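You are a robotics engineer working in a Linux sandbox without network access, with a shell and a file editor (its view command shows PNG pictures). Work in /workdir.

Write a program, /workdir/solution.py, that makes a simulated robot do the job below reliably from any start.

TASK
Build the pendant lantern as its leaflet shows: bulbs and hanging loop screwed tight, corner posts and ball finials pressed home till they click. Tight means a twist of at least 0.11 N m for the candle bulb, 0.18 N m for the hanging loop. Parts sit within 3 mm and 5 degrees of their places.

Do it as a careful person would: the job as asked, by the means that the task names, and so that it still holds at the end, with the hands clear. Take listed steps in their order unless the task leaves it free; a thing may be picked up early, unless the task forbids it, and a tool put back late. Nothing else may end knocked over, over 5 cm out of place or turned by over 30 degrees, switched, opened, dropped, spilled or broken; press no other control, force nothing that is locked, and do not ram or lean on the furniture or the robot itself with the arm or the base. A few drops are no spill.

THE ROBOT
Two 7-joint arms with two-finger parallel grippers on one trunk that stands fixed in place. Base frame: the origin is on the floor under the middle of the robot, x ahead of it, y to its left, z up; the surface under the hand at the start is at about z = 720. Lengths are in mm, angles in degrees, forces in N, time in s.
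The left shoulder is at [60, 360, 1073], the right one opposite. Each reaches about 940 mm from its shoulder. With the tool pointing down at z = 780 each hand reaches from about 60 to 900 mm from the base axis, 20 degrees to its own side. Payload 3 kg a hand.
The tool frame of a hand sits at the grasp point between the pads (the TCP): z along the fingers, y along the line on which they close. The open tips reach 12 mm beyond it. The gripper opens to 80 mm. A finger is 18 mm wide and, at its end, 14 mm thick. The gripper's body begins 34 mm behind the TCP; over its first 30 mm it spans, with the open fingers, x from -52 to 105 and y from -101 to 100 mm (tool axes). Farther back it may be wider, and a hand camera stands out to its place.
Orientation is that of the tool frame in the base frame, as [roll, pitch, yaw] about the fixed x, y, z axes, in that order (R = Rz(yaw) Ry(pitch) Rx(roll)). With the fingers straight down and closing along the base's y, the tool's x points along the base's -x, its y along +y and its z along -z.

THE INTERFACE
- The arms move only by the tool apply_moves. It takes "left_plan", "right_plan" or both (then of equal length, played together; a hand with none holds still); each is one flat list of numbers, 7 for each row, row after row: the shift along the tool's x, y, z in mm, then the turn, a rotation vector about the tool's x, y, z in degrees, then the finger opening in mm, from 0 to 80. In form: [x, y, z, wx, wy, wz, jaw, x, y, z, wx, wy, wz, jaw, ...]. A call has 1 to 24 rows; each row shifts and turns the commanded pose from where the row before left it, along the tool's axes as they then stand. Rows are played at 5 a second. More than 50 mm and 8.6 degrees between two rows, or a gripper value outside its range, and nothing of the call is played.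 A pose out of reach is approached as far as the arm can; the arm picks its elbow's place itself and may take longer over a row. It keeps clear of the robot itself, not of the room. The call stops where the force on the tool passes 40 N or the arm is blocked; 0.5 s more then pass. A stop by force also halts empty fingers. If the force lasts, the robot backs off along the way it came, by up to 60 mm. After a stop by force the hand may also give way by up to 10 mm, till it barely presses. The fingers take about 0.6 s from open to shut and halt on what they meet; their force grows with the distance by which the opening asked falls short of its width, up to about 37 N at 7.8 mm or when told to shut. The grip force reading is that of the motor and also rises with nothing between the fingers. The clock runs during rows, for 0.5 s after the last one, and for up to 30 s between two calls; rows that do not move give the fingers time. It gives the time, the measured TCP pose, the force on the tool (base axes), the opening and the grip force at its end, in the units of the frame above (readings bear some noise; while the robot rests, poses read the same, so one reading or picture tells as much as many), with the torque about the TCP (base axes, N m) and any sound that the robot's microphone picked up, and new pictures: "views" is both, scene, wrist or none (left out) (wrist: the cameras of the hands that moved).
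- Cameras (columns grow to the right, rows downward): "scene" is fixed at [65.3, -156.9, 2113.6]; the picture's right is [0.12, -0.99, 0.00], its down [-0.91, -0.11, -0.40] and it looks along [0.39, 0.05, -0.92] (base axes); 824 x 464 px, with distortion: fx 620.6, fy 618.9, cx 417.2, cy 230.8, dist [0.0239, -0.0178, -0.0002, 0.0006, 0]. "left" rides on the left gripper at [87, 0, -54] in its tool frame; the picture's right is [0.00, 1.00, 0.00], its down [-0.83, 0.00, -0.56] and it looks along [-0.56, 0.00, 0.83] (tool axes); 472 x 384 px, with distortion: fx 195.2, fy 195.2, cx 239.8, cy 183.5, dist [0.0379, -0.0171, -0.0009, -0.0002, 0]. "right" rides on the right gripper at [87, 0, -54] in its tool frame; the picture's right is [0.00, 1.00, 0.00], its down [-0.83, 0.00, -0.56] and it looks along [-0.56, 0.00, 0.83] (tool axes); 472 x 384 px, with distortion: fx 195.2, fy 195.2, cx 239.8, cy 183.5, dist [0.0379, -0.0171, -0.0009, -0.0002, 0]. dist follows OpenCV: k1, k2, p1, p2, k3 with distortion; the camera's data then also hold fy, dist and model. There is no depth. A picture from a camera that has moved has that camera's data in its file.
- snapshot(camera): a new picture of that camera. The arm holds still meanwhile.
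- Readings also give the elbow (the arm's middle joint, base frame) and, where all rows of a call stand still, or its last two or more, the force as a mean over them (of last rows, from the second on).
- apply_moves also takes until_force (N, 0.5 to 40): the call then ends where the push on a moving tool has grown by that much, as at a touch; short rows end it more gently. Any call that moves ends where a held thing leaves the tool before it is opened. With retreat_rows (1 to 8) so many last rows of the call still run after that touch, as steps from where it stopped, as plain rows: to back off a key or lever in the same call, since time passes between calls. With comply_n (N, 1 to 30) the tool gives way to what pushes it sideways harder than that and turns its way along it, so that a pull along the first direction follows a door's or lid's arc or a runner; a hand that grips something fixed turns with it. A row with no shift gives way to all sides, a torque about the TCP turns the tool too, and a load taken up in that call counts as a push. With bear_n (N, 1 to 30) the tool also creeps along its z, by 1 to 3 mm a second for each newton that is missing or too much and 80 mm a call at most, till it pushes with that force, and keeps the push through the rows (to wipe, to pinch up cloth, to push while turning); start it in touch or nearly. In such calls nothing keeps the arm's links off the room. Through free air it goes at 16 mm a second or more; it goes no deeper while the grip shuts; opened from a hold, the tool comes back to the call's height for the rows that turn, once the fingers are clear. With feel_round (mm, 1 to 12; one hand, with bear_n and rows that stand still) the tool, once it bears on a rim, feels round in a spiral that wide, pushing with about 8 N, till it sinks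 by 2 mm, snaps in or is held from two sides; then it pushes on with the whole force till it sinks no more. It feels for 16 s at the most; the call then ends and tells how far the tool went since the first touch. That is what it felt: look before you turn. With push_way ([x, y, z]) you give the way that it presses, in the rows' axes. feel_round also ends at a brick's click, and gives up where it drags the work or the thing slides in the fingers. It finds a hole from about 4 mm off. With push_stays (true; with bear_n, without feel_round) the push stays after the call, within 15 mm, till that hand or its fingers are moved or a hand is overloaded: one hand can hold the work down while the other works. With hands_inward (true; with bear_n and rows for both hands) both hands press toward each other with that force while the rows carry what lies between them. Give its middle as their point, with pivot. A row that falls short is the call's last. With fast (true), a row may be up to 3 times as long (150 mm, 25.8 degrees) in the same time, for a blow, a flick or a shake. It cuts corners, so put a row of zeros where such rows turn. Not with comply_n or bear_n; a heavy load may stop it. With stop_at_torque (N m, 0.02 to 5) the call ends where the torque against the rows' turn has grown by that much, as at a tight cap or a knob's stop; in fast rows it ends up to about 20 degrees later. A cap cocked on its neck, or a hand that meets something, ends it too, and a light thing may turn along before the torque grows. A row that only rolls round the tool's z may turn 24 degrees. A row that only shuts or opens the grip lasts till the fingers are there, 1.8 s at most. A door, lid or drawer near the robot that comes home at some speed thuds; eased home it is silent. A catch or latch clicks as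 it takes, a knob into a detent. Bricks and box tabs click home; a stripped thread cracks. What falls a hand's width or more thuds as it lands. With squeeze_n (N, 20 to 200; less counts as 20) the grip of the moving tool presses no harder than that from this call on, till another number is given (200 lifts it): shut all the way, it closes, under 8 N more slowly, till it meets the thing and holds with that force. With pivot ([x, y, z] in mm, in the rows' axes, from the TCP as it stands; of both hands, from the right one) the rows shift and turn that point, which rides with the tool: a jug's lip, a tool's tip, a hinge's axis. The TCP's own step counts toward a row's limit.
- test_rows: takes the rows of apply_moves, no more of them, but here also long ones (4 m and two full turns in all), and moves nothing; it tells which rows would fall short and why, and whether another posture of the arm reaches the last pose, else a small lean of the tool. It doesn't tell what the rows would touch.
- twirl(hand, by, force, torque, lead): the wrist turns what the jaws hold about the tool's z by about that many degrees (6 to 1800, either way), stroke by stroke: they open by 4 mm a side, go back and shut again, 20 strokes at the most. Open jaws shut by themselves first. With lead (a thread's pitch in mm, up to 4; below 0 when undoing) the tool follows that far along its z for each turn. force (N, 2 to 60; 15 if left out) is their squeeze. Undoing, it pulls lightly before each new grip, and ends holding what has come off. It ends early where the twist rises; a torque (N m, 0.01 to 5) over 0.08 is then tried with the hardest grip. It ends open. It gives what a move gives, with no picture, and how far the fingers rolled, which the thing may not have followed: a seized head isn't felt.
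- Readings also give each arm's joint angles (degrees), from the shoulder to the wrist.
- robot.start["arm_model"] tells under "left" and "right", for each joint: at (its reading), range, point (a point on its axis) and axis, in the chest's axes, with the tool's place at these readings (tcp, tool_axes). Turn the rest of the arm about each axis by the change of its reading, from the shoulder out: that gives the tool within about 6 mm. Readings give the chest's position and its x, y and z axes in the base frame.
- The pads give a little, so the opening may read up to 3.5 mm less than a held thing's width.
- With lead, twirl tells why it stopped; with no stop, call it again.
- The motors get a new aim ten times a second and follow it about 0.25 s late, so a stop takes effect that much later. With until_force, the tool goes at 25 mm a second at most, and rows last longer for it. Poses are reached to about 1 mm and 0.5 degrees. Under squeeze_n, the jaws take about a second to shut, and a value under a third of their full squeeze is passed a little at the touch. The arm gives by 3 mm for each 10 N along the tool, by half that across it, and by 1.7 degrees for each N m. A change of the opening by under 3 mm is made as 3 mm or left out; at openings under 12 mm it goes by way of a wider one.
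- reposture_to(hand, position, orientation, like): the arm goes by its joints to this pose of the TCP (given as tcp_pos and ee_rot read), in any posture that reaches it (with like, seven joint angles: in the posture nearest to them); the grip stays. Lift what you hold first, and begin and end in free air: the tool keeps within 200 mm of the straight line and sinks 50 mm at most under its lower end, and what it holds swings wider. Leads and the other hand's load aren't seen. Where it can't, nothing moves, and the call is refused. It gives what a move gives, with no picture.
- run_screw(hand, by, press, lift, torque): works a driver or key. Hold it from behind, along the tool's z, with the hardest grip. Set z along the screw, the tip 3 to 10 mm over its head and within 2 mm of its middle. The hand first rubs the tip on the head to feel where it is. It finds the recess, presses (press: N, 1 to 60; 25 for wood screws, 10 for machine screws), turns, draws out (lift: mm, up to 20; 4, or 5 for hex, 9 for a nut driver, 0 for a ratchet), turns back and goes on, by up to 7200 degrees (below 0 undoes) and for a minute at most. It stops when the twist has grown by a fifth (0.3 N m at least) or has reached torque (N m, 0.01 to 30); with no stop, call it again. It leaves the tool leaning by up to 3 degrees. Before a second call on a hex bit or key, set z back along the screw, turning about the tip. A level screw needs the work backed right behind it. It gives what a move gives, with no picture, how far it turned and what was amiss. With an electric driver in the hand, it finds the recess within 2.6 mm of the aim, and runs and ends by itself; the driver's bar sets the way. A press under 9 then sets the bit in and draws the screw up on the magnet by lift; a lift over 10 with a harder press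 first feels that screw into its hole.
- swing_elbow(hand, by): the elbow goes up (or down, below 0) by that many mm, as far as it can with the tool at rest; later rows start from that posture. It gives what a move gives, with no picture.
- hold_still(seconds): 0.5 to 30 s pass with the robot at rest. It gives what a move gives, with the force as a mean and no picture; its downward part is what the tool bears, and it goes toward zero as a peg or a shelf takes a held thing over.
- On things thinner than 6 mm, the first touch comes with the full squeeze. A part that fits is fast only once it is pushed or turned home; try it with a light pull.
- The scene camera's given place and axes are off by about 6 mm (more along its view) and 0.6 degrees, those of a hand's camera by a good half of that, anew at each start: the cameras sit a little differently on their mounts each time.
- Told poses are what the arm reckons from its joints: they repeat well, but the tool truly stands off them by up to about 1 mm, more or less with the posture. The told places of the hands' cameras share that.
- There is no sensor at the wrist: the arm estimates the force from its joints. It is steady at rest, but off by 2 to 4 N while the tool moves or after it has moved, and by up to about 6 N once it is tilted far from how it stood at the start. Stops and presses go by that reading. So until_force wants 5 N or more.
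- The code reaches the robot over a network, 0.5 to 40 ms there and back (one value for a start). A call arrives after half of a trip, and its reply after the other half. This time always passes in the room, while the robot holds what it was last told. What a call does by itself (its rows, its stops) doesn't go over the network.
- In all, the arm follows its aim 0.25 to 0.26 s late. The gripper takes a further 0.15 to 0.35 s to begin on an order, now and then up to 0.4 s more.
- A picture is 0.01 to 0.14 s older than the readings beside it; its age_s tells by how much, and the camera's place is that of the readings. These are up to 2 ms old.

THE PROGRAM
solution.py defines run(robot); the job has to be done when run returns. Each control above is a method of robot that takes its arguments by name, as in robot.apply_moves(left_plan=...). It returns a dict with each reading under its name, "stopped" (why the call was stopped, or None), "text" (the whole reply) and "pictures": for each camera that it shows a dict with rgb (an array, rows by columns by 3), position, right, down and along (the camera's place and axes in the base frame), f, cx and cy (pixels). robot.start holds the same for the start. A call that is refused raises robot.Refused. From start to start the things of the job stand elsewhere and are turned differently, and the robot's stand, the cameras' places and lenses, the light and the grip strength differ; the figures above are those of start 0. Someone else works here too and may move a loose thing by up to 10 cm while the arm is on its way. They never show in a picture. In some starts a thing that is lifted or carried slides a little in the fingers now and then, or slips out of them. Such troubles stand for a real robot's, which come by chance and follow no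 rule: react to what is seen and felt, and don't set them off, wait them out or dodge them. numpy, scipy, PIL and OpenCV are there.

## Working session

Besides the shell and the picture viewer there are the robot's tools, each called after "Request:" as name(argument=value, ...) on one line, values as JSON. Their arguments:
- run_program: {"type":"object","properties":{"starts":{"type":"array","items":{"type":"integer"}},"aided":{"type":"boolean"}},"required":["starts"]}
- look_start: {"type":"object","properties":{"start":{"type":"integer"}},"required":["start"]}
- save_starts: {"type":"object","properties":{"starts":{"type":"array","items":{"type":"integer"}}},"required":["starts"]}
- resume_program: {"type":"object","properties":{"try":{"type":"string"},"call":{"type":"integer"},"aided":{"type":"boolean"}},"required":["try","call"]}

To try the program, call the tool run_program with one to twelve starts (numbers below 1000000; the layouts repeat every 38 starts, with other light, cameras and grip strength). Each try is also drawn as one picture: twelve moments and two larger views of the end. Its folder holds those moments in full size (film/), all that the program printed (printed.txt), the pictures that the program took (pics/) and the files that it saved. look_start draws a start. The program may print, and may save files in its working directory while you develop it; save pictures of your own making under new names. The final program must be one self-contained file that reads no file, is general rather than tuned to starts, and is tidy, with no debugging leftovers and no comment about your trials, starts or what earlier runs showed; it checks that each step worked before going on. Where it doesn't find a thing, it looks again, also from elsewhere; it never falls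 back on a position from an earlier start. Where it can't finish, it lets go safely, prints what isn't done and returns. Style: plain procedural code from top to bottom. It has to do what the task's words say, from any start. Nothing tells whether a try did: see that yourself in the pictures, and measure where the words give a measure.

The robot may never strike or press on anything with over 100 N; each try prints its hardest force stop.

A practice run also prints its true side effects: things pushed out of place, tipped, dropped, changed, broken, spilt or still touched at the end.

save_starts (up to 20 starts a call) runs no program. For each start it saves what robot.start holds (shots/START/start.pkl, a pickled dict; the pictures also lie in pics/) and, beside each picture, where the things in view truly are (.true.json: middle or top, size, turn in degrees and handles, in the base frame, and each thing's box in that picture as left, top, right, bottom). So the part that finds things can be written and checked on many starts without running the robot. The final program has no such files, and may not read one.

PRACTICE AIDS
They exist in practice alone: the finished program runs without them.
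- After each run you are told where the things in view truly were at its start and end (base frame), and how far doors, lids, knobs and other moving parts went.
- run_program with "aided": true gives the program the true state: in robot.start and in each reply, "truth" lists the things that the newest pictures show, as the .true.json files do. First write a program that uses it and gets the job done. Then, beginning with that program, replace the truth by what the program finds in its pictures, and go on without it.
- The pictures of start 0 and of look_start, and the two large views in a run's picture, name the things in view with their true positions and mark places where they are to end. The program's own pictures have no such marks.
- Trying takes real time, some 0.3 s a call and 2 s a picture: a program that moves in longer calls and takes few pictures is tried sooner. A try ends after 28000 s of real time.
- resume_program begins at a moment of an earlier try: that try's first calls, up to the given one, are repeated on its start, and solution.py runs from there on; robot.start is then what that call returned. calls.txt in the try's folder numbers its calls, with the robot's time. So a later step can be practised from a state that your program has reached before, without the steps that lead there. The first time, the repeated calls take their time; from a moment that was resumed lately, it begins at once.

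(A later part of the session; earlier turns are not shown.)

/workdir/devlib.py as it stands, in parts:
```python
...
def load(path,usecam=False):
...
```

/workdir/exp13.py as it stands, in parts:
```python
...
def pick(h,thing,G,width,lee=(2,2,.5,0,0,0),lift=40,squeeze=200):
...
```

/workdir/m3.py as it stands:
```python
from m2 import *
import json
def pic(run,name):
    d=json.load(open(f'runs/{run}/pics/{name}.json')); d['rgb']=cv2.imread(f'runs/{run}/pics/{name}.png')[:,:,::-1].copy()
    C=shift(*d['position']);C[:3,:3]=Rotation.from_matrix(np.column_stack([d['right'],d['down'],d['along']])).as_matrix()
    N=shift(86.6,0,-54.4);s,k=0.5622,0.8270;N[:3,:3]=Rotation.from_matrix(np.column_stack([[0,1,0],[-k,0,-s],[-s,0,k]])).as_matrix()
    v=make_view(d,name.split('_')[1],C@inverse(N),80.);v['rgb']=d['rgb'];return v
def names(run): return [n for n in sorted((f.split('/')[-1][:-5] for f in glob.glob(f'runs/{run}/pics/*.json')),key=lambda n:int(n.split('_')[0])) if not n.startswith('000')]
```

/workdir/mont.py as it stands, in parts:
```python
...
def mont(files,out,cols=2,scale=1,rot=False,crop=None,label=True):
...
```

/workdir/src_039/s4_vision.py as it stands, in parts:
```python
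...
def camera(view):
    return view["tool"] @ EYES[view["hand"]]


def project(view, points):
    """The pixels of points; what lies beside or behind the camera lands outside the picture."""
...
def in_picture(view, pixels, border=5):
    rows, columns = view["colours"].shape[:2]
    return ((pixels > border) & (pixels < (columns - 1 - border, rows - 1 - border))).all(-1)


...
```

Request:
run_program(starts=[32,33,34,35,36,37,60,64,68,69,1007,2015], aided=false)

```text
start 32: the program ran to its end; ended at 1993 s after 881 calls; force stops 0; side effects: none; picture: runs/043_start32/film.png
truly, at the start (base frame, mm): lantern base middle [607.0, -6.0, 765.0], turned -94.0 degrees; drip cup middle [798.0, -76.0, 726.0], turned -168.0 degrees; candle sleeve middle [435.0, -188.0, 747.0], turned -31.0 degrees; drip cup middle [464.0, -283.0, 726.0], turned -17.0 degrees; candle sleeve middle [432.0, -101.0, 747.0], turned 168.0 degrees; drip cup middle [696.0, -182.0, 726.0], turned 176.0 degrees; candle sleeve middle [821.0, -157.0, 747.0], turned -14.0 degrees; lantern roof middle [619.0, 214.0, 756.0], turned 19.0 degrees; crown collar middle [912.0, -171.0, 726.0], turned -144.0 degrees; candle bulb middle [661.0, -216.0, 736.0], turned 105.0 degrees; candle bulb middle [554.0, -388.0, 736.0], turned 109.0 degrees; candle bulb middle [538.0, -171.0, 736.0], turned 99.0 degrees; corner post middle [521.0, 370.0, 825.0], turned -90.0 degrees; ball finial middle [459.0, 13.0, 729.0], turned 46.0 degrees; corner post middle [577.0, 370.0, 825.0], turned -90.0 degrees; ball finial middle [578.0, 432.0, 729.0], turned -106.0 degrees
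truly, at the end (base frame, mm): lantern base middle [606.0, -5.0, 765.0], turned -94.0 degrees; drip cup middle [589.0, 28.0, 748.0], turned -171.0 degrees; candle sleeve middle [586.0, -35.0, 781.0], turned -35.0 degrees; drip cup middle [586.0, -36.0, 748.0], turned -21.0 degrees; candle sleeve middle [643.0, -7.0, 781.0], turned 179.0 degrees; drip cup middle [643.0, -8.0, 748.0], turned -173.0 degrees; candle sleeve middle [589.0, 28.0, 781.0], turned -18.0 degrees; lantern roof middle [606.0, -5.0, 939.0], turned -4.0 degrees; crown collar middle [606.0, -5.0, 961.0], turned -42.0 degrees; candle bulb middle [643.0, -8.0, 837.0], turned -38.0 degrees; candle bulb middle [589.0, 28.0, 837.0], turned 157.0 degrees; candle bulb middle [585.0, -36.0, 837.0], turned -114.0 degrees; corner post middle [538.0, 72.0, 826.0], turned -94.0 degrees; ball finial middle [538.0, 72.0, 928.0], turned 26.0 degrees; corner post middle [528.0, -74.0, 826.0], turned -94.0 degrees; ball finial middle [683.0, 63.0, 928.0], turned 60.0 degrees
The lantern is built.

start 33: the program ran to its end; ended at 1837 s after 841 calls; force stops 0; side effects: none; picture: runs/043_start33/film.png
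truly, at the start (base frame, mm): lantern base middle [682.0, -9.0, 765.0], turned -75.0 degrees; drip cup middle [610.0, -236.0, 726.0], turned 174.0 degrees; candle sleeve middle [537.0, -394.0, 747.0], turned 17.0 degrees; drip cup middle [838.0, -87.0, 726.0], turned -154.0 degrees; candle sleeve middle [754.0, -184.0, 747.0], turned -2.0 degrees; drip cup middle [467.0, 55.0, 726.0], turned 171.0 degrees; candle sleeve middle [523.0, -12.0, 747.0], turned 173.0 degrees; lantern roof middle [689.0, 221.0, 756.0], turned -87.0 degrees; crown collar middle [473.0, -227.0, 726.0], turned -75.0 degrees; candle bulb middle [549.0, -165.0, 736.0], turned 20.0 degrees; candle bulb middle [777.0, -280.0, 736.0], turned 65.0 degrees; candle bulb middle [644.0, -164.0, 735.0], turned 130.0 degrees; corner post middle [517.0, 395.0, 825.0], turned -100.0 degrees; ball finial middle [518.0, -77.0, 729.0], turned 16.0 degrees; corner post middle [572.0, 386.0, 825.0], turned -100.0 degrees; ball finial middle [541.0, 66.0, 729.0], turned 123.0 degrees
truly, at the end (base frame, mm): lantern base middle [681.0, -9.0, 765.0], turned -75.0 degrees; drip cup middle [716.0, 1.0, 748.0], turned 173.0 degrees; candle sleeve middle [655.0, 16.0, 781.0], turned 14.0 degrees; drip cup middle [654.0, 17.0, 748.0], turned 175.0 degrees; candle sleeve middle [671.0, -44.0, 781.0], turned -2.0 degrees; drip cup middle [671.0, -44.0, 748.0], turned 171.0 degrees; candle sleeve middle [716.0, 1.0, 781.0], turned 172.0 degrees; lantern roof middle [681.0, -9.0, 939.0], turned -76.0 degrees; crown collar middle [681.0, -9.0, 961.0], turned -76.0 degrees; candle bulb middle [671.0, -45.0, 837.0], turned -127.0 degrees; candle bulb middle [716.0, 0.0, 837.0], turned -50.0 degrees; candle bulb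 middle [655.0, 17.0, 837.0], turned -30.0 degrees; ball finial middle [591.0, 43.0, 928.0], turned 116.0 degrees; corner post middle [733.0, 80.0, 826.0], turned -75.0 degrees; ball finial middle [733.0, 80.0, 928.0], turned 78.0 degrees; corner post middle [629.0, -98.0, 826.0], turned -75.0 degrees
The lantern is built.

start 34: the program ran to its end; ended at 1973 s after 880 calls; force stops 0; side effects: none; picture: runs/043_start34/film.png
truly, at the start (base frame, mm): lantern base middle [611.0, -71.0, 765.0], turned 0.0 degrees; drip cup middle [568.0, -227.0, 726.0], turned 18.0 degrees; candle sleeve middle [730.0, -261.0, 747.0], turned -100.0 degrees; drip cup middle [685.0, -202.0, 726.0], turned -179.0 degrees; candle sleeve middle [941.0, -235.0, 747.0], turned -143.0 degrees; drip cup middle [507.0, -496.0, 726.0], turned 111.0 degrees; candle sleeve middle [505.0, -299.0, 747.0], turned 139.0 degrees; lantern roof middle [701.0, 133.0, 756.0], turned 100.0 degrees; crown collar middle [742.0, -31.0, 726.0], turned 119.0 degrees; candle bulb middle [474.0, -387.0, 736.0], turned 20.0 degrees; candle bulb middle [629.0, -460.0, 736.0], turned -159.0 degrees; candle bulb middle [455.0, -195.0, 736.0], turned 106.0 degrees; corner post middle [573.0, 326.0, 825.0], turned -80.0 degrees; ball finial middle [484.0, -124.0, 729.0], turned 101.0 degrees; corner post middle [629.0, 336.0, 825.0], turned -80.0 degrees; ball finial middle [487.0, 130.0, 729.0], turned 83.0 degrees
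truly, at the end (base frame, mm): lantern base middle [611.0, -71.0, 765.0], turned 0.0 degrees; drip cup middle [611.0, -34.0, 748.0], turned 18.0 degrees; candle sleeve middle [643.0, -90.0, 781.0], turned -98.0 degrees; drip cup middle [579.0, -89.0, 748.0], turned -149.0 degrees; candle sleeve middle [611.0, -33.0, 781.0], turned 156.0 degrees; drip cup middle [643.0, -89.0, 748.0], turned 110.0 degrees; candle sleeve middle [579.0, -90.0, 781.0], turned 150.0 degrees; lantern roof middle [611.0, -71.0, 939.0], turned 89.0 degrees; crown collar middle [611.0, -71.0, 961.0], turned 29.0 degrees; candle bulb middle [611.0, -34.0, 837.0], turned 145.0 degrees; candle bulb middle [643.0, -89.0, 837.0], turned -65.0 degrees; candle bulb middle [579.0, -89.0, 837.0], turned -126.0 degrees; corner post middle [684.0, -144.0, 826.0], turned -90.0 degrees; ball finial middle [538.0, 2.0, 928.0], turned 96.0 degrees; corner post middle [538.0, -144.0, 826.0], turned -90.0 degrees; ball finial middle [684.0, 2.0, 928.0], turned 63.0 degrees
The lantern is built.

start 35: the program ran to its end; ended at 2093 s after 959 calls; force stops 2, the hardest at 40 N; side effects: none; picture: runs/043_start35/film.png
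truly, at the start (base frame, mm): lantern base middle [589.0, -139.0, 765.0], turned -99.0 degrees; drip cup middle [782.0, -139.0, 726.0], turned 94.0 degrees; candle sleeve middle [443.0, -500.0, 747.0], turned -93.0 degrees; drip cup middle [446.0, -267.0, 726.0], turned 102.0 degrees; candle sleeve middle [669.0, -338.0, 747.0], turned 108.0 degrees; drip cup middle [749.0, -524.0, 726.0], turned -76.0 degrees; candle sleeve middle [455.0, -202.0, 747.0], turned 87.0 degrees; lantern roof middle [623.0, 106.0, 756.0], turned -86.0 degrees; crown collar middle [850.0, -176.0, 726.0], turned -56.0 degrees; candle bulb middle [524.0, -300.0, 736.0], turned 9.0 degrees; candle bulb middle [741.0, -190.0, 735.0], turned -109.0 degrees; candle bulb middle [787.0, -402.0, 736.0], turned 179.0 degrees; corner post middle [570.0, 275.0, 825.0], turned -88.0 degrees; ball finial middle [506.0, 142.0, 729.0], turned 26.0 degrees; corner post middle [626.0, 277.0, 825.0], turned -88.0 degrees; ball finial middle [430.0, 251.0, 729.0], turned -101.0 degrees
truly, at the end (base frame, mm): lantern base middle [579.0, -146.0, 765.0], turned -105.0 degrees; drip cup middle [552.0, -173.0, 748.0], turned 93.0 degrees; candle sleeve middle [569.0, -111.0, 781.0], turned -98.0 degrees; drip cup middle [570.0, -111.0, 748.0], turned 102.0 degrees; candle sleeve middle [614.0, -157.0, 781.0], turned 102.0 degrees; drip cup middle [614.0, -156.0, 748.0], turned -92.0 degrees; candle sleeve middle [552.0, -172.0, 781.0], turned 84.0 degrees; lantern roof middle [579.0, -145.0, 939.0], turned -105.0 degrees; crown collar middle [578.0, -146.0, 961.0], turned -119.0 degrees; candle bulb middle [553.0, -172.0, 837.0], turned -95.0 degrees; candle bulb middle [570.0, -110.0, 837.0], turned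 -107.0 degrees; candle bulb middle [615.0, -156.0, 837.0], turned -51.0 degrees; corner post middle [631.0, -236.0, 826.0], turned -105.0 degrees; ball finial middle [669.0, -95.0, 928.0], turned 54.0 degrees; corner post middle [490.0, -198.0, 826.0], turned -105.0 degrees; ball finial middle [631.0, -236.0, 928.0], turned -103.0 degrees
Setback: no bulb could be brought to its place.
The lantern is built.

start 36: the program ran to its end; ended at 2164 s after 1094 calls; force stops 0; side effects: none; picture: runs/043_start36/film.png
truly, at the start (base frame, mm): lantern base middle [586.0, -208.0, 765.0], turned -174.0 degrees; drip cup middle [910.0, -535.0, 726.0], turned -166.0 degrees; candle sleeve middle [527.0, -552.0, 747.0], turned -77.0 degrees; drip cup middle [745.0, -361.0, 726.0], turned 157.0 degrees; candle sleeve middle [823.0, -524.0, 747.0], turned -77.0 degrees; drip cup middle [610.0, -355.0, 726.0], turned 107.0 degrees; candle sleeve middle [669.0, -358.0, 747.0], turned 15.0 degrees; lantern roof middle [688.0, 41.0, 756.0], turned -74.0 degrees; crown collar middle [760.0, -296.0, 726.0], turned -92.0 degrees; candle bulb middle [780.0, -238.0, 736.0], turned 163.0 degrees; candle bulb middle [816.0, -404.0, 736.0], turned -54.0 degrees; candle bulb middle [825.0, -296.0, 736.0], turned -80.0 degrees; corner post middle [584.0, 231.0, 825.0], turned -89.0 degrees; ball finial middle [777.0, -135.0, 729.0], turned 117.0 degrees; corner post middle [640.0, 231.0, 825.0], turned -89.0 degrees; ball finial middle [543.0, -65.0, 729.0], turned -149.0 degrees
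truly, at the end (base frame, mm): lantern base middle [585.0, -207.0, 765.0], turned -173.0 degrees; drip cup middle [551.0, -192.0, 748.0], turned 157.0 degrees; candle sleeve middle [614.0, -185.0, 781.0], turned -83.0 degrees; drip cup middle [590.0, -244.0, 748.0], turned 148.0 degrees; candle sleeve middle [551.0, -193.0, 781.0], turned -83.0 degrees; drip cup middle [614.0, -185.0, 748.0], turned 84.0 degrees; candle sleeve middle [588.0, -243.0, 781.0], turned 7.0 degrees; lantern roof middle [585.0, -207.0, 939.0], turned -83.0 degrees; crown collar middle [584.0, -207.0, 961.0], turned -70.0 degrees; candle bulb middle [589.0, -243.0, 837.0], turned -88.0 degrees; candle bulb middle [614.0, -185.0, 837.0], turned 126.0 degrees; candle bulb middle [551.0, -192.0, 837.0], turned 169.0 degrees; corner post middle [666.0, -271.0, 826.0], turned -174.0 degrees; ball finial middle [666.0, -271.0, 928.0], turned -66.0 degrees; corner post middle [521.0, -288.0, 826.0], turned -83.0 degrees; ball finial middle [649.0, -126.0, 928.0], turned 77.0 degrees
Setback: the sleeve slipped out of the fingers.
Setback: the roof slipped out of the fingers.
Setback: the finial slipped out of the fingers.
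Setback: the loop slipped out of the fingers.
The lantern is built.

start 37: the program ran to its end; ended at 1962 s after 870 calls; force stops 0; side effects: none; picture: runs/043_start37/film.png
truly, at the start (base frame, mm): lantern base middle [501.0, -59.0, 765.0], turned -103.0 degrees; drip cup middle [280.0, -166.0, 726.0], turned -63.0 degrees; candle sleeve middle [394.0, -242.0, 747.0], turned -48.0 degrees; drip cup middle [551.0, -252.0, 726.0], turned -79.0 degrees; candle sleeve middle [376.0, 73.0, 747.0], turned -83.0 degrees; drip cup middle [467.0, -447.0, 726.0], turned 152.0 degrees; candle sleeve middle [361.0, -146.0, 747.0], turned 36.0 degrees; lantern roof middle [505.0, 165.0, 756.0], turned -90.0 degrees; crown collar middle [714.0, -88.0, 726.0], turned -79.0 degrees; candle bulb middle [567.0, -440.0, 736.0], turned 63.0 degrees; candle bulb middle [600.0, -170.0, 736.0], turned -125.0 degrees; candle bulb middle [505.0, -273.0, 736.0], turned -4.0 degrees; corner post middle [424.0, 300.0, 825.0], turned -87.0 degrees; ball finial middle [641.0, 123.0, 729.0], turned -82.0 degrees; corner post middle [479.0, 303.0, 825.0], turned -87.0 degrees; ball finial middle [646.0, 6.0, 729.0], turned 180.0 degrees
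truly, at the end (base frame, mm): lantern base middle [501.0, -60.0, 765.0], turned -104.0 degrees; drip cup middle [536.0, -68.0, 748.0], turned -69.0 degrees; candle sleeve middle [475.0, -86.0, 781.0], turned -46.0 degrees; drip cup middle [475.0, -87.0, 748.0], turned -78.0 degrees; candle sleeve middle [489.0, -24.0, 781.0], turned -82.0 degrees; drip cup middle [491.0, -25.0, 748.0], turned 153.0 degrees; candle sleeve middle [536.0, -70.0, 781.0], turned 39.0 degrees; lantern roof middle [501.0, -60.0, 939.0], turned -104.0 degrees; crown collar middle [501.0, -60.0, 961.0], turned -48.0 degrees; candle bulb middle [490.0, -24.0, 837.0], turned 147.0 degrees; candle bulb middle [475.0, -87.0, 837.0], turned 176.0 degrees; candle bulb middle [537.0, -69.0, 837.0], turned -35.0 degrees; corner post middle [589.0, -6.0, 826.0], turned -104.0 degrees; ball finial middle [589.0, -6.0, 928.0], turned 53.0 degrees; corner post middle [447.0, 28.0, 826.0], turned -103.0 degrees; ball finial middle [447.0, 28.0, 928.0], turned 124.0 degrees
Setback: a cup is no longer where it was.
The lantern is built.

start 60: the program ran to its end; ended at 3577 s after 1965 calls; force stops 0; side effects: none; picture: runs/043_start60/film.png
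truly, at the start (base frame, mm): lantern base middle [513.0, -143.0, 765.0], turned -98.0 degrees; drip cup middle [634.0, -485.0, 726.0], turned -156.0 degrees; candle sleeve middle [377.0, -399.0, 747.0], turned 34.0 degrees; drip cup middle [322.0, -331.0, 726.0], turned -14.0 degrees; candle sleeve middle [706.0, -255.0, 747.0], turned -77.0 degrees; drip cup middle [285.0, -170.0, 726.0], turned 10.0 degrees; candle sleeve middle [288.0, -395.0, 747.0], turned -176.0 degrees; lantern roof middle [463.0, 86.0, 756.0], turned -91.0 degrees; crown collar middle [562.0, -289.0, 726.0], turned -37.0 degrees; candle bulb middle [612.0, -545.0, 736.0], turned -111.0 degrees; candle bulb middle [576.0, -383.0, 736.0], turned -154.0 degrees; candle bulb middle [311.0, -241.0, 736.0], turned -39.0 degrees; corner post middle [397.0, 243.0, 825.0], turned -87.0 degrees; ball finial middle [315.0, 185.0, 729.0], turned 10.0 degrees; corner post middle [453.0, 246.0, 825.0], turned -87.0 degrees; ball finial middle [407.0, -298.0, 729.0], turned -25.0 degrees
truly, at the end (base frame, mm): lantern base middle [513.0, -143.0, 765.0], turned -98.0 degrees; drip cup middle [491.0, -172.0, 748.0], turned -149.0 degrees; candle sleeve middle [490.0, -173.0, 781.0], turned 72.0 degrees; drip cup middle [500.0, -109.0, 748.0], turned -7.0 degrees; candle sleeve middle [549.0, -147.0, 781.0], turned -68.0 degrees; drip cup middle [550.0, -148.0, 748.0], turned 2.0 degrees; candle sleeve middle [499.0, -109.0, 781.0], turned -168.0 degrees; lantern roof middle [513.0, -143.0, 939.0], turned -98.0 degrees; crown collar middle [513.0, -144.0, 961.0], turned 0.0 degrees; candle bulb middle [550.0, -148.0, 837.0], turned -43.0 degrees; candle bulb middle [499.0, -109.0, 837.0], turned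 153.0 degrees; candle bulb middle [490.0, -172.0, 837.0], turned -148.0 degrees; corner post middle [576.0, -225.0, 826.0], turned -98.0 degrees; ball finial middle [595.0, -80.0, 928.0], turned 71.0 degrees; corner post middle [595.0, -80.0, 826.0], turned -98.0 degrees; ball finial middle [450.0, -61.0, 928.0], turned 80.0 degrees
Setback: the loop does not come tight.
Setback: the loop does not look as it did.
Setback: the loop does not look as it did.
Setback: the loop does not look as it did.
Setback: no loop is to be seen.
Setback: the loop does not look as it did.
Setback: the loop does not look as it did.
Not built in: loop.

start 64: the program ran to its end; ended at 1780 s after 836 calls; force stops 0; side effects: none; picture: runs/043_start64/film.png
truly, at the start (base frame, mm): lantern base middle [606.0, -23.0, 765.0], turned 2.0 degrees; drip cup middle [785.0, 55.0, 726.0], turned 178.0 degrees; candle sleeve middle [514.0, -400.0, 747.0], turned -104.0 degrees; drip cup middle [476.0, -7.0, 726.0], turned 170.0 degrees; candle sleeve middle [580.0, -403.0, 747.0], turned 174.0 degrees; drip cup middle [762.0, -49.0, 726.0], turned -14.0 degrees; candle sleeve middle [583.0, -249.0, 747.0], turned -85.0 degrees; lantern roof middle [707.0, 188.0, 756.0], turned -92.0 degrees; crown collar middle [844.0, -87.0, 726.0], turned -48.0 degrees; candle bulb middle [517.0, -149.0, 736.0], turned -156.0 degrees; candle bulb middle [684.0, -186.0, 736.0], turned 148.0 degrees; candle bulb middle [625.0, -163.0, 736.0], turned 102.0 degrees; corner post middle [549.0, 359.0, 825.0], turned -84.0 degrees; ball finial middle [483.0, 439.0, 729.0], turned -51.0 degrees; corner post middle [605.0, 364.0, 825.0], turned -84.0 degrees; ball finial middle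 [471.0, -207.0, 729.0], turned 8.0 degrees
truly, at the end (base frame, mm): lantern base middle [606.0, -23.0, 765.0], turned 2.0 degrees; drip cup middle [604.0, 14.0, 748.0], turned 150.0 degrees; candle sleeve middle [604.0, 13.0, 781.0], turned -103.0 degrees; drip cup middle [639.0, -40.0, 748.0], turned 172.0 degrees; candle sleeve middle [574.0, -43.0, 781.0], turned 176.0 degrees; drip cup middle [574.0, -42.0, 748.0], turned 2.0 degrees; candle sleeve middle [638.0, -41.0, 781.0], turned -98.0 degrees; lantern roof middle [606.0, -23.0, 939.0], turned -89.0 degrees; crown collar middle [606.0, -23.0, 961.0], turned -32.0 degrees; candle bulb middle [639.0, -40.0, 837.0], turned -64.0 degrees; candle bulb middle [605.0, 14.0, 837.0], turned 146.0 degrees; candle bulb middle [575.0, -42.0, 837.0], turned 177.0 degrees; corner post middle [530.0, 48.0, 826.0], turned -88.0 degrees; ball finial middle [536.0, -98.0, 928.0], turned 174.0 degrees; corner post middle [536.0, -98.0, 826.0], turned -88.0 degrees; ball finial middle [681.0, -93.0, 928.0], turned -91.0 degrees
The lantern is built.

start 68: the program ran to its end; ended at 1874 s after 862 calls; force stops 0; side effects: none; picture: runs/043_start68/film.png
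truly, at the start (base frame, mm): lantern base middle [479.0, -142.0, 765.0], turned -97.0 degrees; drip cup middle [291.0, -203.0, 726.0], turned -44.0 degrees; candle sleeve middle [540.0, -558.0, 747.0], turned 82.0 degrees; drip cup middle [611.0, -327.0, 726.0], turned 67.0 degrees; candle sleeve middle [647.0, -228.0, 747.0], turned 57.0 degrees; drip cup middle [672.0, -452.0, 726.0], turned -171.0 degrees; candle sleeve middle [672.0, -350.0, 747.0], turned 141.0 degrees; lantern roof middle [505.0, 65.0, 756.0], turned -90.0 degrees; crown collar middle [789.0, -353.0, 726.0], turned 157.0 degrees; candle bulb middle [335.0, -290.0, 736.0], turned -75.0 degrees; candle bulb middle [308.0, -412.0, 736.0], turned -131.0 degrees; candle bulb middle [267.0, -316.0, 736.0], turned 66.0 degrees; corner post middle [394.0, 200.0, 825.0], turned -88.0 degrees; ball finial middle [327.0, 202.0, 729.0], turned -22.0 degrees; corner post middle [450.0, 202.0, 825.0], turned -88.0 degrees; ball finial middle [352.0, -88.0, 729.0], turned 46.0 degrees
truly, at the end (base frame, mm): lantern base middle [480.0, -141.0, 765.0], turned -97.0 degrees; drip cup middle [458.0, -171.0, 748.0], turned -51.0 degrees; candle sleeve middle [457.0, -171.0, 781.0], turned 89.0 degrees; drip cup middle [466.0, -107.0, 748.0], turned 60.0 degrees; candle sleeve middle [465.0, -107.0, 781.0], turned 68.0 degrees; drip cup middle [517.0, -146.0, 748.0], turned -178.0 degrees; candle sleeve middle [517.0, -146.0, 781.0], turned 143.0 degrees; lantern roof middle [480.0, -141.0, 939.0], turned -97.0 degrees; crown collar middle [479.0, -141.0, 961.0], turned 145.0 degrees; candle bulb middle [517.0, -146.0, 837.0], turned 92.0 degrees; candle bulb middle [458.0, -171.0, 837.0], turned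 -59.0 degrees; candle bulb middle [465.0, -107.0, 837.0], turned 93.0 degrees; corner post middle [543.0, -223.0, 826.0], turned -97.0 degrees; ball finial middle [399.0, -205.0, 928.0], turned -90.0 degrees; corner post middle [561.0, -78.0, 826.0], turned -97.0 degrees; ball finial middle [416.0, -60.0, 928.0], turned 85.0 degrees
The lantern is built.

start 69: the program ran to its end; ended at 1980 s after 939 calls; force stops 0; side effects: none; picture: runs/043_start69/film.png
truly, at the start (base frame, mm): lantern base middle [645.0, 74.0, 765.0], turned 3.0 degrees; drip cup middle [809.0, -146.0, 726.0], turned 119.0 degrees; candle sleeve middle [766.0, 25.0, 747.0], turned -57.0 degrees; drip cup middle [609.0, -61.0, 726.0], turned 38.0 degrees; candle sleeve middle [591.0, -144.0, 747.0], turned 65.0 degrees; drip cup middle [496.0, -236.0, 726.0], turned -88.0 degrees; candle sleeve middle [877.0, -88.0, 747.0], turned 44.0 degrees; lantern roof middle [687.0, 275.0, 756.0], turned 90.0 degrees; crown collar middle [864.0, -254.0, 726.0], turned -57.0 degrees; candle bulb middle [772.0, -19.0, 736.0], turned 156.0 degrees; candle bulb middle [841.0, -309.0, 736.0], turned -38.0 degrees; candle bulb middle [774.0, -87.0, 736.0], turned 0.0 degrees; corner post middle [571.0, 420.0, 825.0], turned -90.0 degrees; ball finial middle [504.0, 392.0, 729.0], turned 93.0 degrees; corner post middle [627.0, 420.0, 825.0], turned -90.0 degrees; ball finial middle [770.0, 95.0, 729.0], turned 137.0 degrees
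truly, at the end (base frame, mm): lantern base middle [645.0, 75.0, 765.0], turned 4.0 degrees; drip cup middle [614.0, 55.0, 748.0], turned 138.0 degrees; candle sleeve middle [644.0, 112.0, 781.0], turned -9.0 degrees; drip cup middle [643.0, 112.0, 748.0], turned 41.0 degrees; candle sleeve middle [678.0, 59.0, 781.0], turned 69.0 degrees; drip cup middle [679.0, 58.0, 748.0], turned -85.0 degrees; candle sleeve middle [614.0, 55.0, 781.0], turned 17.0 degrees; lantern roof middle [645.0, 75.0, 939.0], turned 93.0 degrees; crown collar middle [646.0, 75.0, 961.0], turned -53.0 degrees; candle bulb middle [679.0, 58.0, 837.0], turned 89.0 degrees; candle bulb middle [643.0, 112.0, 837.0], turned 177.0 degrees; candle bulb middle [615.0, 54.0, 837.0], turned -122.0 degrees; corner post middle [568.0, 143.0, 826.0], turned -86.0 degrees; ball finial middle [577.0, -2.0, 928.0], turned 172.0 degrees; corner post middle [577.0, -2.0, 826.0], turned -87.0 degrees; ball finial middle [723.0, 7.0, 928.0], turned -100.0 degrees
Setback: a roof is no longer where it was.
The lantern is built.

start 1007: the program ran to its end; ended at 1958 s after 905 calls; force stops 0; side effects: none; picture: runs/043_start1007/film.png
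truly, at the start (base frame, mm): lantern base middle [565.0, -121.0, 765.0], turned 98.0 degrees; drip cup middle [390.0, -399.0, 726.0], turned -144.0 degrees; candle sleeve middle [735.0, -190.0, 747.0], turned 19.0 degrees; drip cup middle [726.0, -405.0, 726.0], turned -70.0 degrees; candle sleeve middle [473.0, -532.0, 747.0], turned -60.0 degrees; drip cup middle [432.0, 30.0, 726.0], turned -7.0 degrees; candle sleeve middle [437.0, -333.0, 747.0], turned -139.0 degrees; lantern roof middle [590.0, 141.0, 756.0], turned -86.0 degrees; crown collar middle [363.0, -293.0, 726.0], turned 157.0 degrees; candle bulb middle [694.0, -259.0, 736.0], turned 81.0 degrees; candle bulb middle [384.0, -462.0, 735.0], turned -84.0 degrees; candle bulb middle [526.0, -304.0, 736.0], turned 92.0 degrees; corner post middle [532.0, 283.0, 825.0], turned -89.0 degrees; ball finial middle [719.0, 42.0, 729.0], turned 8.0 degrees; corner post middle [588.0, 284.0, 825.0], turned -89.0 degrees; ball finial middle [388.0, -178.0, 729.0], turned -89.0 degrees
truly, at the end (base frame, mm): lantern base middle [565.0, -122.0, 765.0], turned 98.0 degrees; drip cup middle [528.0, -128.0, 748.0], turned 84.0 degrees; candle sleeve middle [587.0, -151.0, 781.0], turned 12.0 degrees; drip cup middle [578.0, -87.0, 748.0], turned -77.0 degrees; candle sleeve middle [578.0, -87.0, 781.0], turned -66.0 degrees; drip cup middle [587.0, -150.0, 748.0], turned 1.0 degrees; candle sleeve middle [528.0, -128.0, 781.0], turned -115.0 degrees; lantern roof middle [564.0, -122.0, 939.0], turned -82.0 degrees; crown collar middle [565.0, -122.0, 961.0], turned 164.0 degrees; candle bulb middle [588.0, -151.0, 837.0], turned -28.0 degrees; candle bulb middle [528.0, -127.0, 837.0], turned -69.0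 degrees; candle bulb middle [578.0, -87.0, 837.0], turned 138.0 degrees; corner post middle [647.0, -183.0, 826.0], turned -82.0 degrees; ball finial middle [482.0, -60.0, 928.0], turned 87.0 degrees; corner post middle [482.0, -60.0, 826.0], turned -82.0 degrees; ball finial middle [503.0, -205.0, 928.0], turned -104.0 degrees
Setback: the finial slipped out of the fingers.
The lantern is built.

start 2015: the program ran to its end; ended at 4153 s after 2718 calls; force stops 0; side effects: ln finial2 on the floor; picture: runs/043_start2015/film.png
truly, at the start (base frame, mm): lantern base middle [607.0, -17.0, 765.0], turned 178.0 degrees; drip cup middle [451.0, 110.0, 726.0], turned -149.0 degrees; candle sleeve middle [502.0, -329.0, 747.0], turned -170.0 degrees; drip cup middle [413.0, 184.0, 726.0], turned -148.0 degrees; candle sleeve middle [573.0, -368.0, 747.0], turned -112.0 degrees; drip cup middle [384.0, -115.0, 726.0], turned 62.0 degrees; candle sleeve middle [659.0, 110.0, 747.0], turned -110.0 degrees; lantern roof middle [582.0, 261.0, 756.0], turned -98.0 degrees; crown collar middle [401.0, -286.0, 726.0], turned 159.0 degrees; candle bulb middle [464.0, -180.0, 736.0], turned -173.0 degrees; candle bulb middle [612.0, -180.0, 736.0], turned -24.0 degrees; candle bulb middle [356.0, -175.0, 736.0], turned 43.0 degrees; corner post middle [490.0, 433.0, 825.0], turned -90.0 degrees; ball finial middle [744.0, 157.0, 729.0], turned 39.0 degrees; corner post middle [546.0, 433.0, 825.0], turned -90.0 degrees; ball finial middle [391.0, 349.0, 729.0], turned 129.0 degrees
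truly, at the end (base frame, mm): lantern base middle [607.0, -17.0, 765.0], turned 178.0 degrees; drip cup middle [607.0, -54.0, 748.0], turned -153.0 degrees; candle sleeve middle [576.0, 2.0, 781.0], turned -157.0 degrees; drip cup middle [640.0, 0.0, 748.0], turned -150.0 degrees; candle sleeve middle [639.0, 0.0, 781.0], turned -113.0 degrees; drip cup middle [575.0, 3.0, 748.0], turned 45.0 degrees; candle sleeve middle [606.0, -53.0, 781.0], turned -112.0 degrees; lantern roof middle [608.0, -17.0, 939.0], turned -92.0 degrees; crown collar middle [401.0, -286.0, 726.0], turned 159.0 degrees; candle bulb middle [576.0, 3.0, 837.0], turned 114.0 degrees; candle bulb middle [606.0, -54.0, 837.0], turned -128.0 degrees; candle bulb middle [640.0, 0.0, 837.0], turned 84.0 degrees; corner post middle [537.0, 59.0, 826.0], turned -92.0 degrees; ball finial middle [531.0, -87.0, 928.0], turned 164.0 degrees; corner post middle [531.0, -87.0, 826.0], turned -92.0 degrees; ball finial middle [683.0, 53.0, 928.0], turned -160.0 degrees
Setback: the bulb does not go onto its place.
Setback: a collar is no longer where it was.
Setback: the finial slipped out of the fingers.
Setback: the finial slipped out of the fingers.
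Setback: the finial slipped out of the fingers.
Setback: the finial slipped out of the fingers.
Setback: no finial is to be seen.
Setback: no finial is to be seen.
Setback: no finial is to be seen.
Setback: no finial is to be seen.
Setback: no finial is to be seen.
Setback: no finial is to be seen.
Setback: no finial is to be seen.
Not built in: finial, collar, loop.
```

```bash
cd /workdir && cp -r src src_043 && cat >> m3.py <<'E'
def snaps(run):
    S=[l.split() for l in open(f'runs/{run}/calls.txt') if 'snapshot' in l]
    return [(int(s[0]),float(s[1]),n) for s,n in zip(S,names(run))]
def calls(run,a,b): print(' '.join('%s:%.0f:%s'%(s[0],float(s[1]),s[3][:2]) for s in map(str.split,open(f'runs/{run}/calls.txt')) if a<=int(s[0])<=b))
E
cat > t.py <<'E'
from m3 import *
run='043_start60'
tw=[int(l.split()[0]) for l in open(f'runs/{run}/calls.txt') if 'twirl' in l]
tw=[t for t in tw if t>650]; print(tw)
S=snaps(run); i=next(k for k,s in enumerate(S) if s[0]>tw[0])
calls(run,S[i-6][0],tw[1]); print(S[i-6:i])
mont([f'runs/{run}/pics/{s[2]}.png' for s in S[i-6:i]+S[i+12:i+14]],'v/a.png',cols=4,scale=1.6,crop=(120,110,360,350))
E
python3 t.py
```

```text
[815, 819, 822, 825, 828, 831, 834, 837, 840, 843, 846, 849, 852, 855, 858, 861, 864, 867, 870, 873, 876, 879, 882, 885, 888, 891, 894, 897, 900, 903, 906, 909]
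786:1635:sn 787:1636:ap 788:1637:ap 789:1639:ap 790:1641:ap 791:1642:ap 792:1643:ap 793:1643:sn 794:1654:ap 795:1659:ap 796:1660:ap 797:1661:ap 798:1661:sn 799:1662:ap 800:1663:ap 801:1663:sn 802:1664:ap 803:1665:ap 804:1665:sn 805:1665:ap 806:1666:ap 807:1668:ap 808:1670:ap 809:1671:ap 810:1674:ap 811:1675:ap 812:1675:sn 813:1678:ap 814:1682:ap 815:1692:tw 816:1694:ap 817:1699:ap 818:1700:ap 819:1704:tw
[(786, 1634.9, '843_right'), (793, 1643.2, '850_right'), (798, 1661.0, '855_right'), (801, 1662.7, '858_right'), (804, 1664.6, '861_right'), (812, 1675.0, '869_right')]
```

View /workdir/v/a.png

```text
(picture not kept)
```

```bash
cd /workdir && cat > t.py <<'E'
from m3 import *
run='043_start60'
calls(run,812,835)
S=snaps(run); prev=None; pick=[]
for c,t,n in S:
    if 909<c<1200:
        d=json.load(open(f'runs/{run}/pics/{n}.json')); a=np.array(d['along']); p=np.array(d['position'])
        scan=1105<p[2]<1135 and a[2]<-0.9
        if not(scan and prev): print(c,n,'SCAN' if scan else (p+190*a).round(),end='; ')
        prev=scan
        if not scan: pick.append(n)
ims=[f'runs/{run}/pics/{n}.png' for n in pick[4:10]]
ims+=[cv2.resize(cv2.imread(f),(472,295)) for f in sorted(glob.glob(f'runs/{run}/film/*.png'))[-4::3]]
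mont(ims,'v/a.png',cols=4,scale=.8)
E
python3 t.py; grep twirl runs/038_start52/trace.txt | tail -9 | sed 's/  */ /g; s/ q \[[^]]*\]//; s/.force.*0.3}//' | cut -c1-200
```

```text
812:1675:sn 813:1678:ap 814:1682:ap 815:1692:tw 816:1694:ap 817:1699:ap 818:1700:ap 819:1704:tw 820:1706:ap 821:1707:ap 822:1711:tw 823:1713:ap 824:1713:ap 825:1718:tw 826:1720:ap 827:1720:ap 828:1724:tw 829:1726:ap 830:1727:ap 831:1732:tw 832:1733:ap 833:1734:ap 834:1738:tw 835:1740:ap
917 977_right SCAN; 956 1016_left [523. 230. 742.]; 959 1020_left [524. 232. 741.]; 962 1023_left [523. 234. 742.]; 965 1026_left [521. 233. 742.]; 969 1030_right [ 480. -446.  735.]; 972 1033_right [ 482. -444.  734.]; 975 1036_right [ 481. -442.  734.]; 978 1039_right [ 479. -443.  735.]; 982 1043_right [ 526. -472.  749.]; 985 1046_right [ 528. -470.  749.]; 988 1049_right [ 526. -468.  749.]; 991 1052_right [ 524. -470.  749.]; 995 1056_right [ 455. -474.  745.]; 998 1059_right [ 457. -472.  745.]; 1001 1062_right [ 456. -470.  745.]; 1004 1065_right [ 454. -471.  745.]; 1008 1069_right SCAN; 1085 1147_right [ 444. -781.  735.]; 1093 1156_right SCAN; 1131 1194_left [519. 229. 742.]; 1134 1197_left [520. 232. 741.]; 1137 1200_left [519. 234. 741.]; 1140 1203_left [516. 232. 741.]; 1144 1207_right [ 478. -448.  735.]; 1147 1210_right [ 480. -445.  734.]; 1150 1213_right [ 479. -443.  735.]; 1153 1216_right [ 477. -444.  735.]; 1157 1220_right [ 526. -472.  750.]; 1160 1223_right [ 528. -471.  749.]; 1163 1226_right [ 526. -469.  750.]; 1166 1229_right [ 524. -470.  749.]; 1170 1233_right [ 455. -474.  747.]; 1173 1236_right [ 457. -471.  746.]; 1176 1240_right [ 457. -470.  746.]; 1179 1243_right [ 454. -471.  747.]; 1183 1247_right SCAN; #867 t1858 r twirl {'by': 178.0,  [ 661.6 -136.5 1015.4] [-71.7 -0.1 -0.1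] F [ 0.7 -0.2 -0.8] w 13.7 0.1 {'fingers rolled': 178.0, 'strokes': 2}
#871 t1877 r twirl {'by': 178.0,  [ 661.5 -138. 1014.6] [-69.8 -0.1 -0. ] F [ 0.4 -0.4 -0.8] w 13.7 0.1 {'fingers rolled': 178.0, 'strokes': 2}
#875 t1909 r twirl {'by': 178.0,  [ 661.4 -136.7 1013.9] [-77.7 0.1 0.5] F [ 0.3 -1.3 -0.7] w 33.3 0.0 {'fingers rolled': 178.0, 'strokes': 4}
#879 t1927 r twirl {'by': 176.92135278210998,  [ 661.8 -136. 1013.6] [-74.6 0.1 0.1] F [2. 0.2 0.3] w 13.7 0.1 {'fingers rolled': 177.0, 'strokes': 2}
#883 t1945 r twirl {'by': 178.0,  [ 661.2 -136.5 1012.3] [-72.7 0.2 -0. ] F [-0.1 0. 0.9] w 13.7 0.1 {'fingers rolled': 178.0, 'strokes': 2}
#887 t1963 r twirl {'by': 178.0,  [ 661.1 -135.8 1012.2] [-70.7 -0.2 -0.1] F [1.8 0.5 0.8] w 13.7 0.1 {'fingers rolled': 178.0, 'strokes': 2}
#891 t1981 r twirl {'by': 178.0,  [ 661.4 -137.3 1011.1] [-68.4 -0. -0.2] F [ 1.1 -0.4 0.3] w 13.7 0.0 {'fingers rolled': 178.0, 'strokes': 2}
#895 t2020 r twirl {'by': 178.0,  [ 661.2 -136.8 1014. ] [21.6 0.1 0.1] F [ 0.2 -1.2 0.4] w 33.3 0.0 the twist at the wrist rose to the torque asked for {'fingers rolled': 129.0, 'strokes': 4}
#898 t2035 r twirl {'by': 96.22205093543214,  [ 662. -136.5 1010.7] [17.8 0.1 0.1] F [ 1.1 0. -0.7] w 13.7 0.0 the twist at the wrist rose to the torque asked for {'fingers rolled': 2.0, 'strokes': 2}
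```

View /workdir/v/a.png

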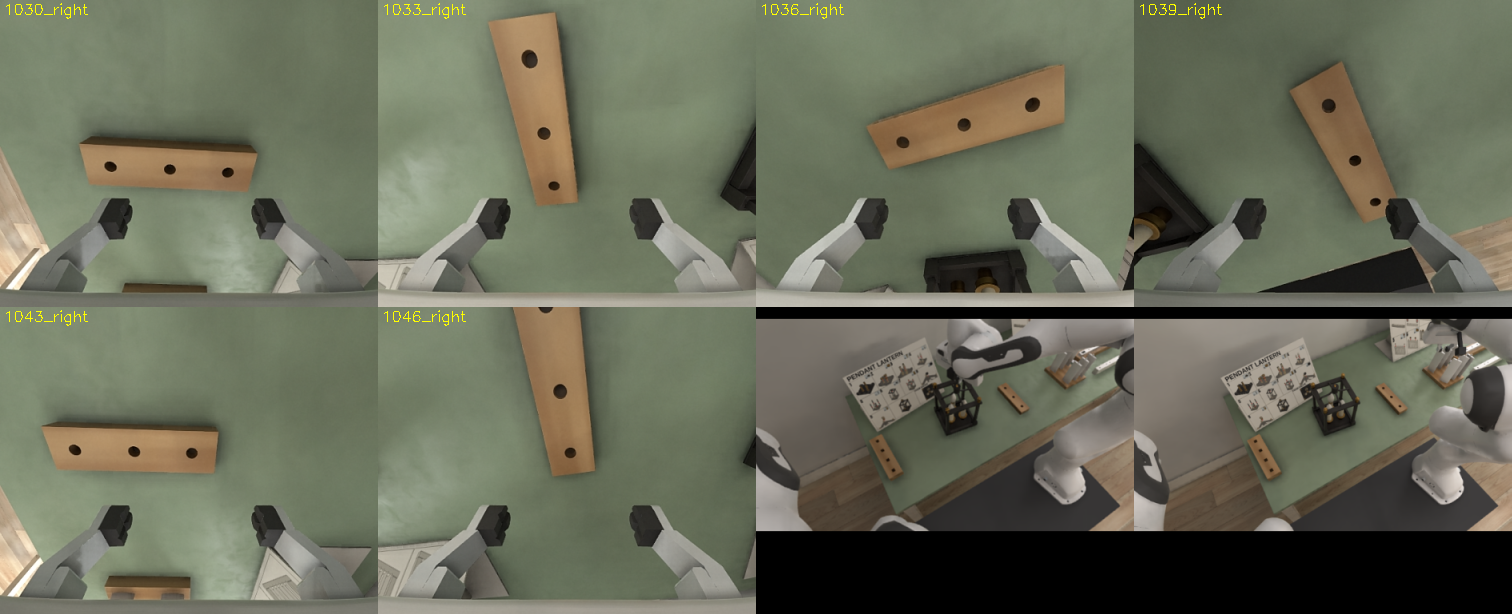

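```bash
cd /workdir && cat > t.py <<'E'
from m3 import *
run='043_start60'
S=snaps(run); ims=[]
cand=[]
for c,t,n in S:
    if 909<c<1084:
        v=pic(run,n); px=project(v,np.array([[513,-143,800.]]))[0]; d=np.linalg.norm(camera(v)[:2,3]-(513,-143))
        if in_picture(v,px,40) and px[1]<250: cand.append((d,n,px,v))
for d,n,px,v in sorted(cand,key=lambda c:c[0])[:4]:
    M=np.array([[2,0,190-2*px[0]],[0,2,190-2*px[1]]]);im=cv2.warpAffine(((v['rgb'][:,:,::-1]/255.)**.7*255).astype(np.uint8),M,(380,380),flags=cv2.INTER_CUBIC);cv2.putText(im,n,(3,14),0,.5,(0,255,255));ims.append(im)
mont(ims,'v/a.png',cols=4)
E
python3 t.py
```

```text
(no output)
```

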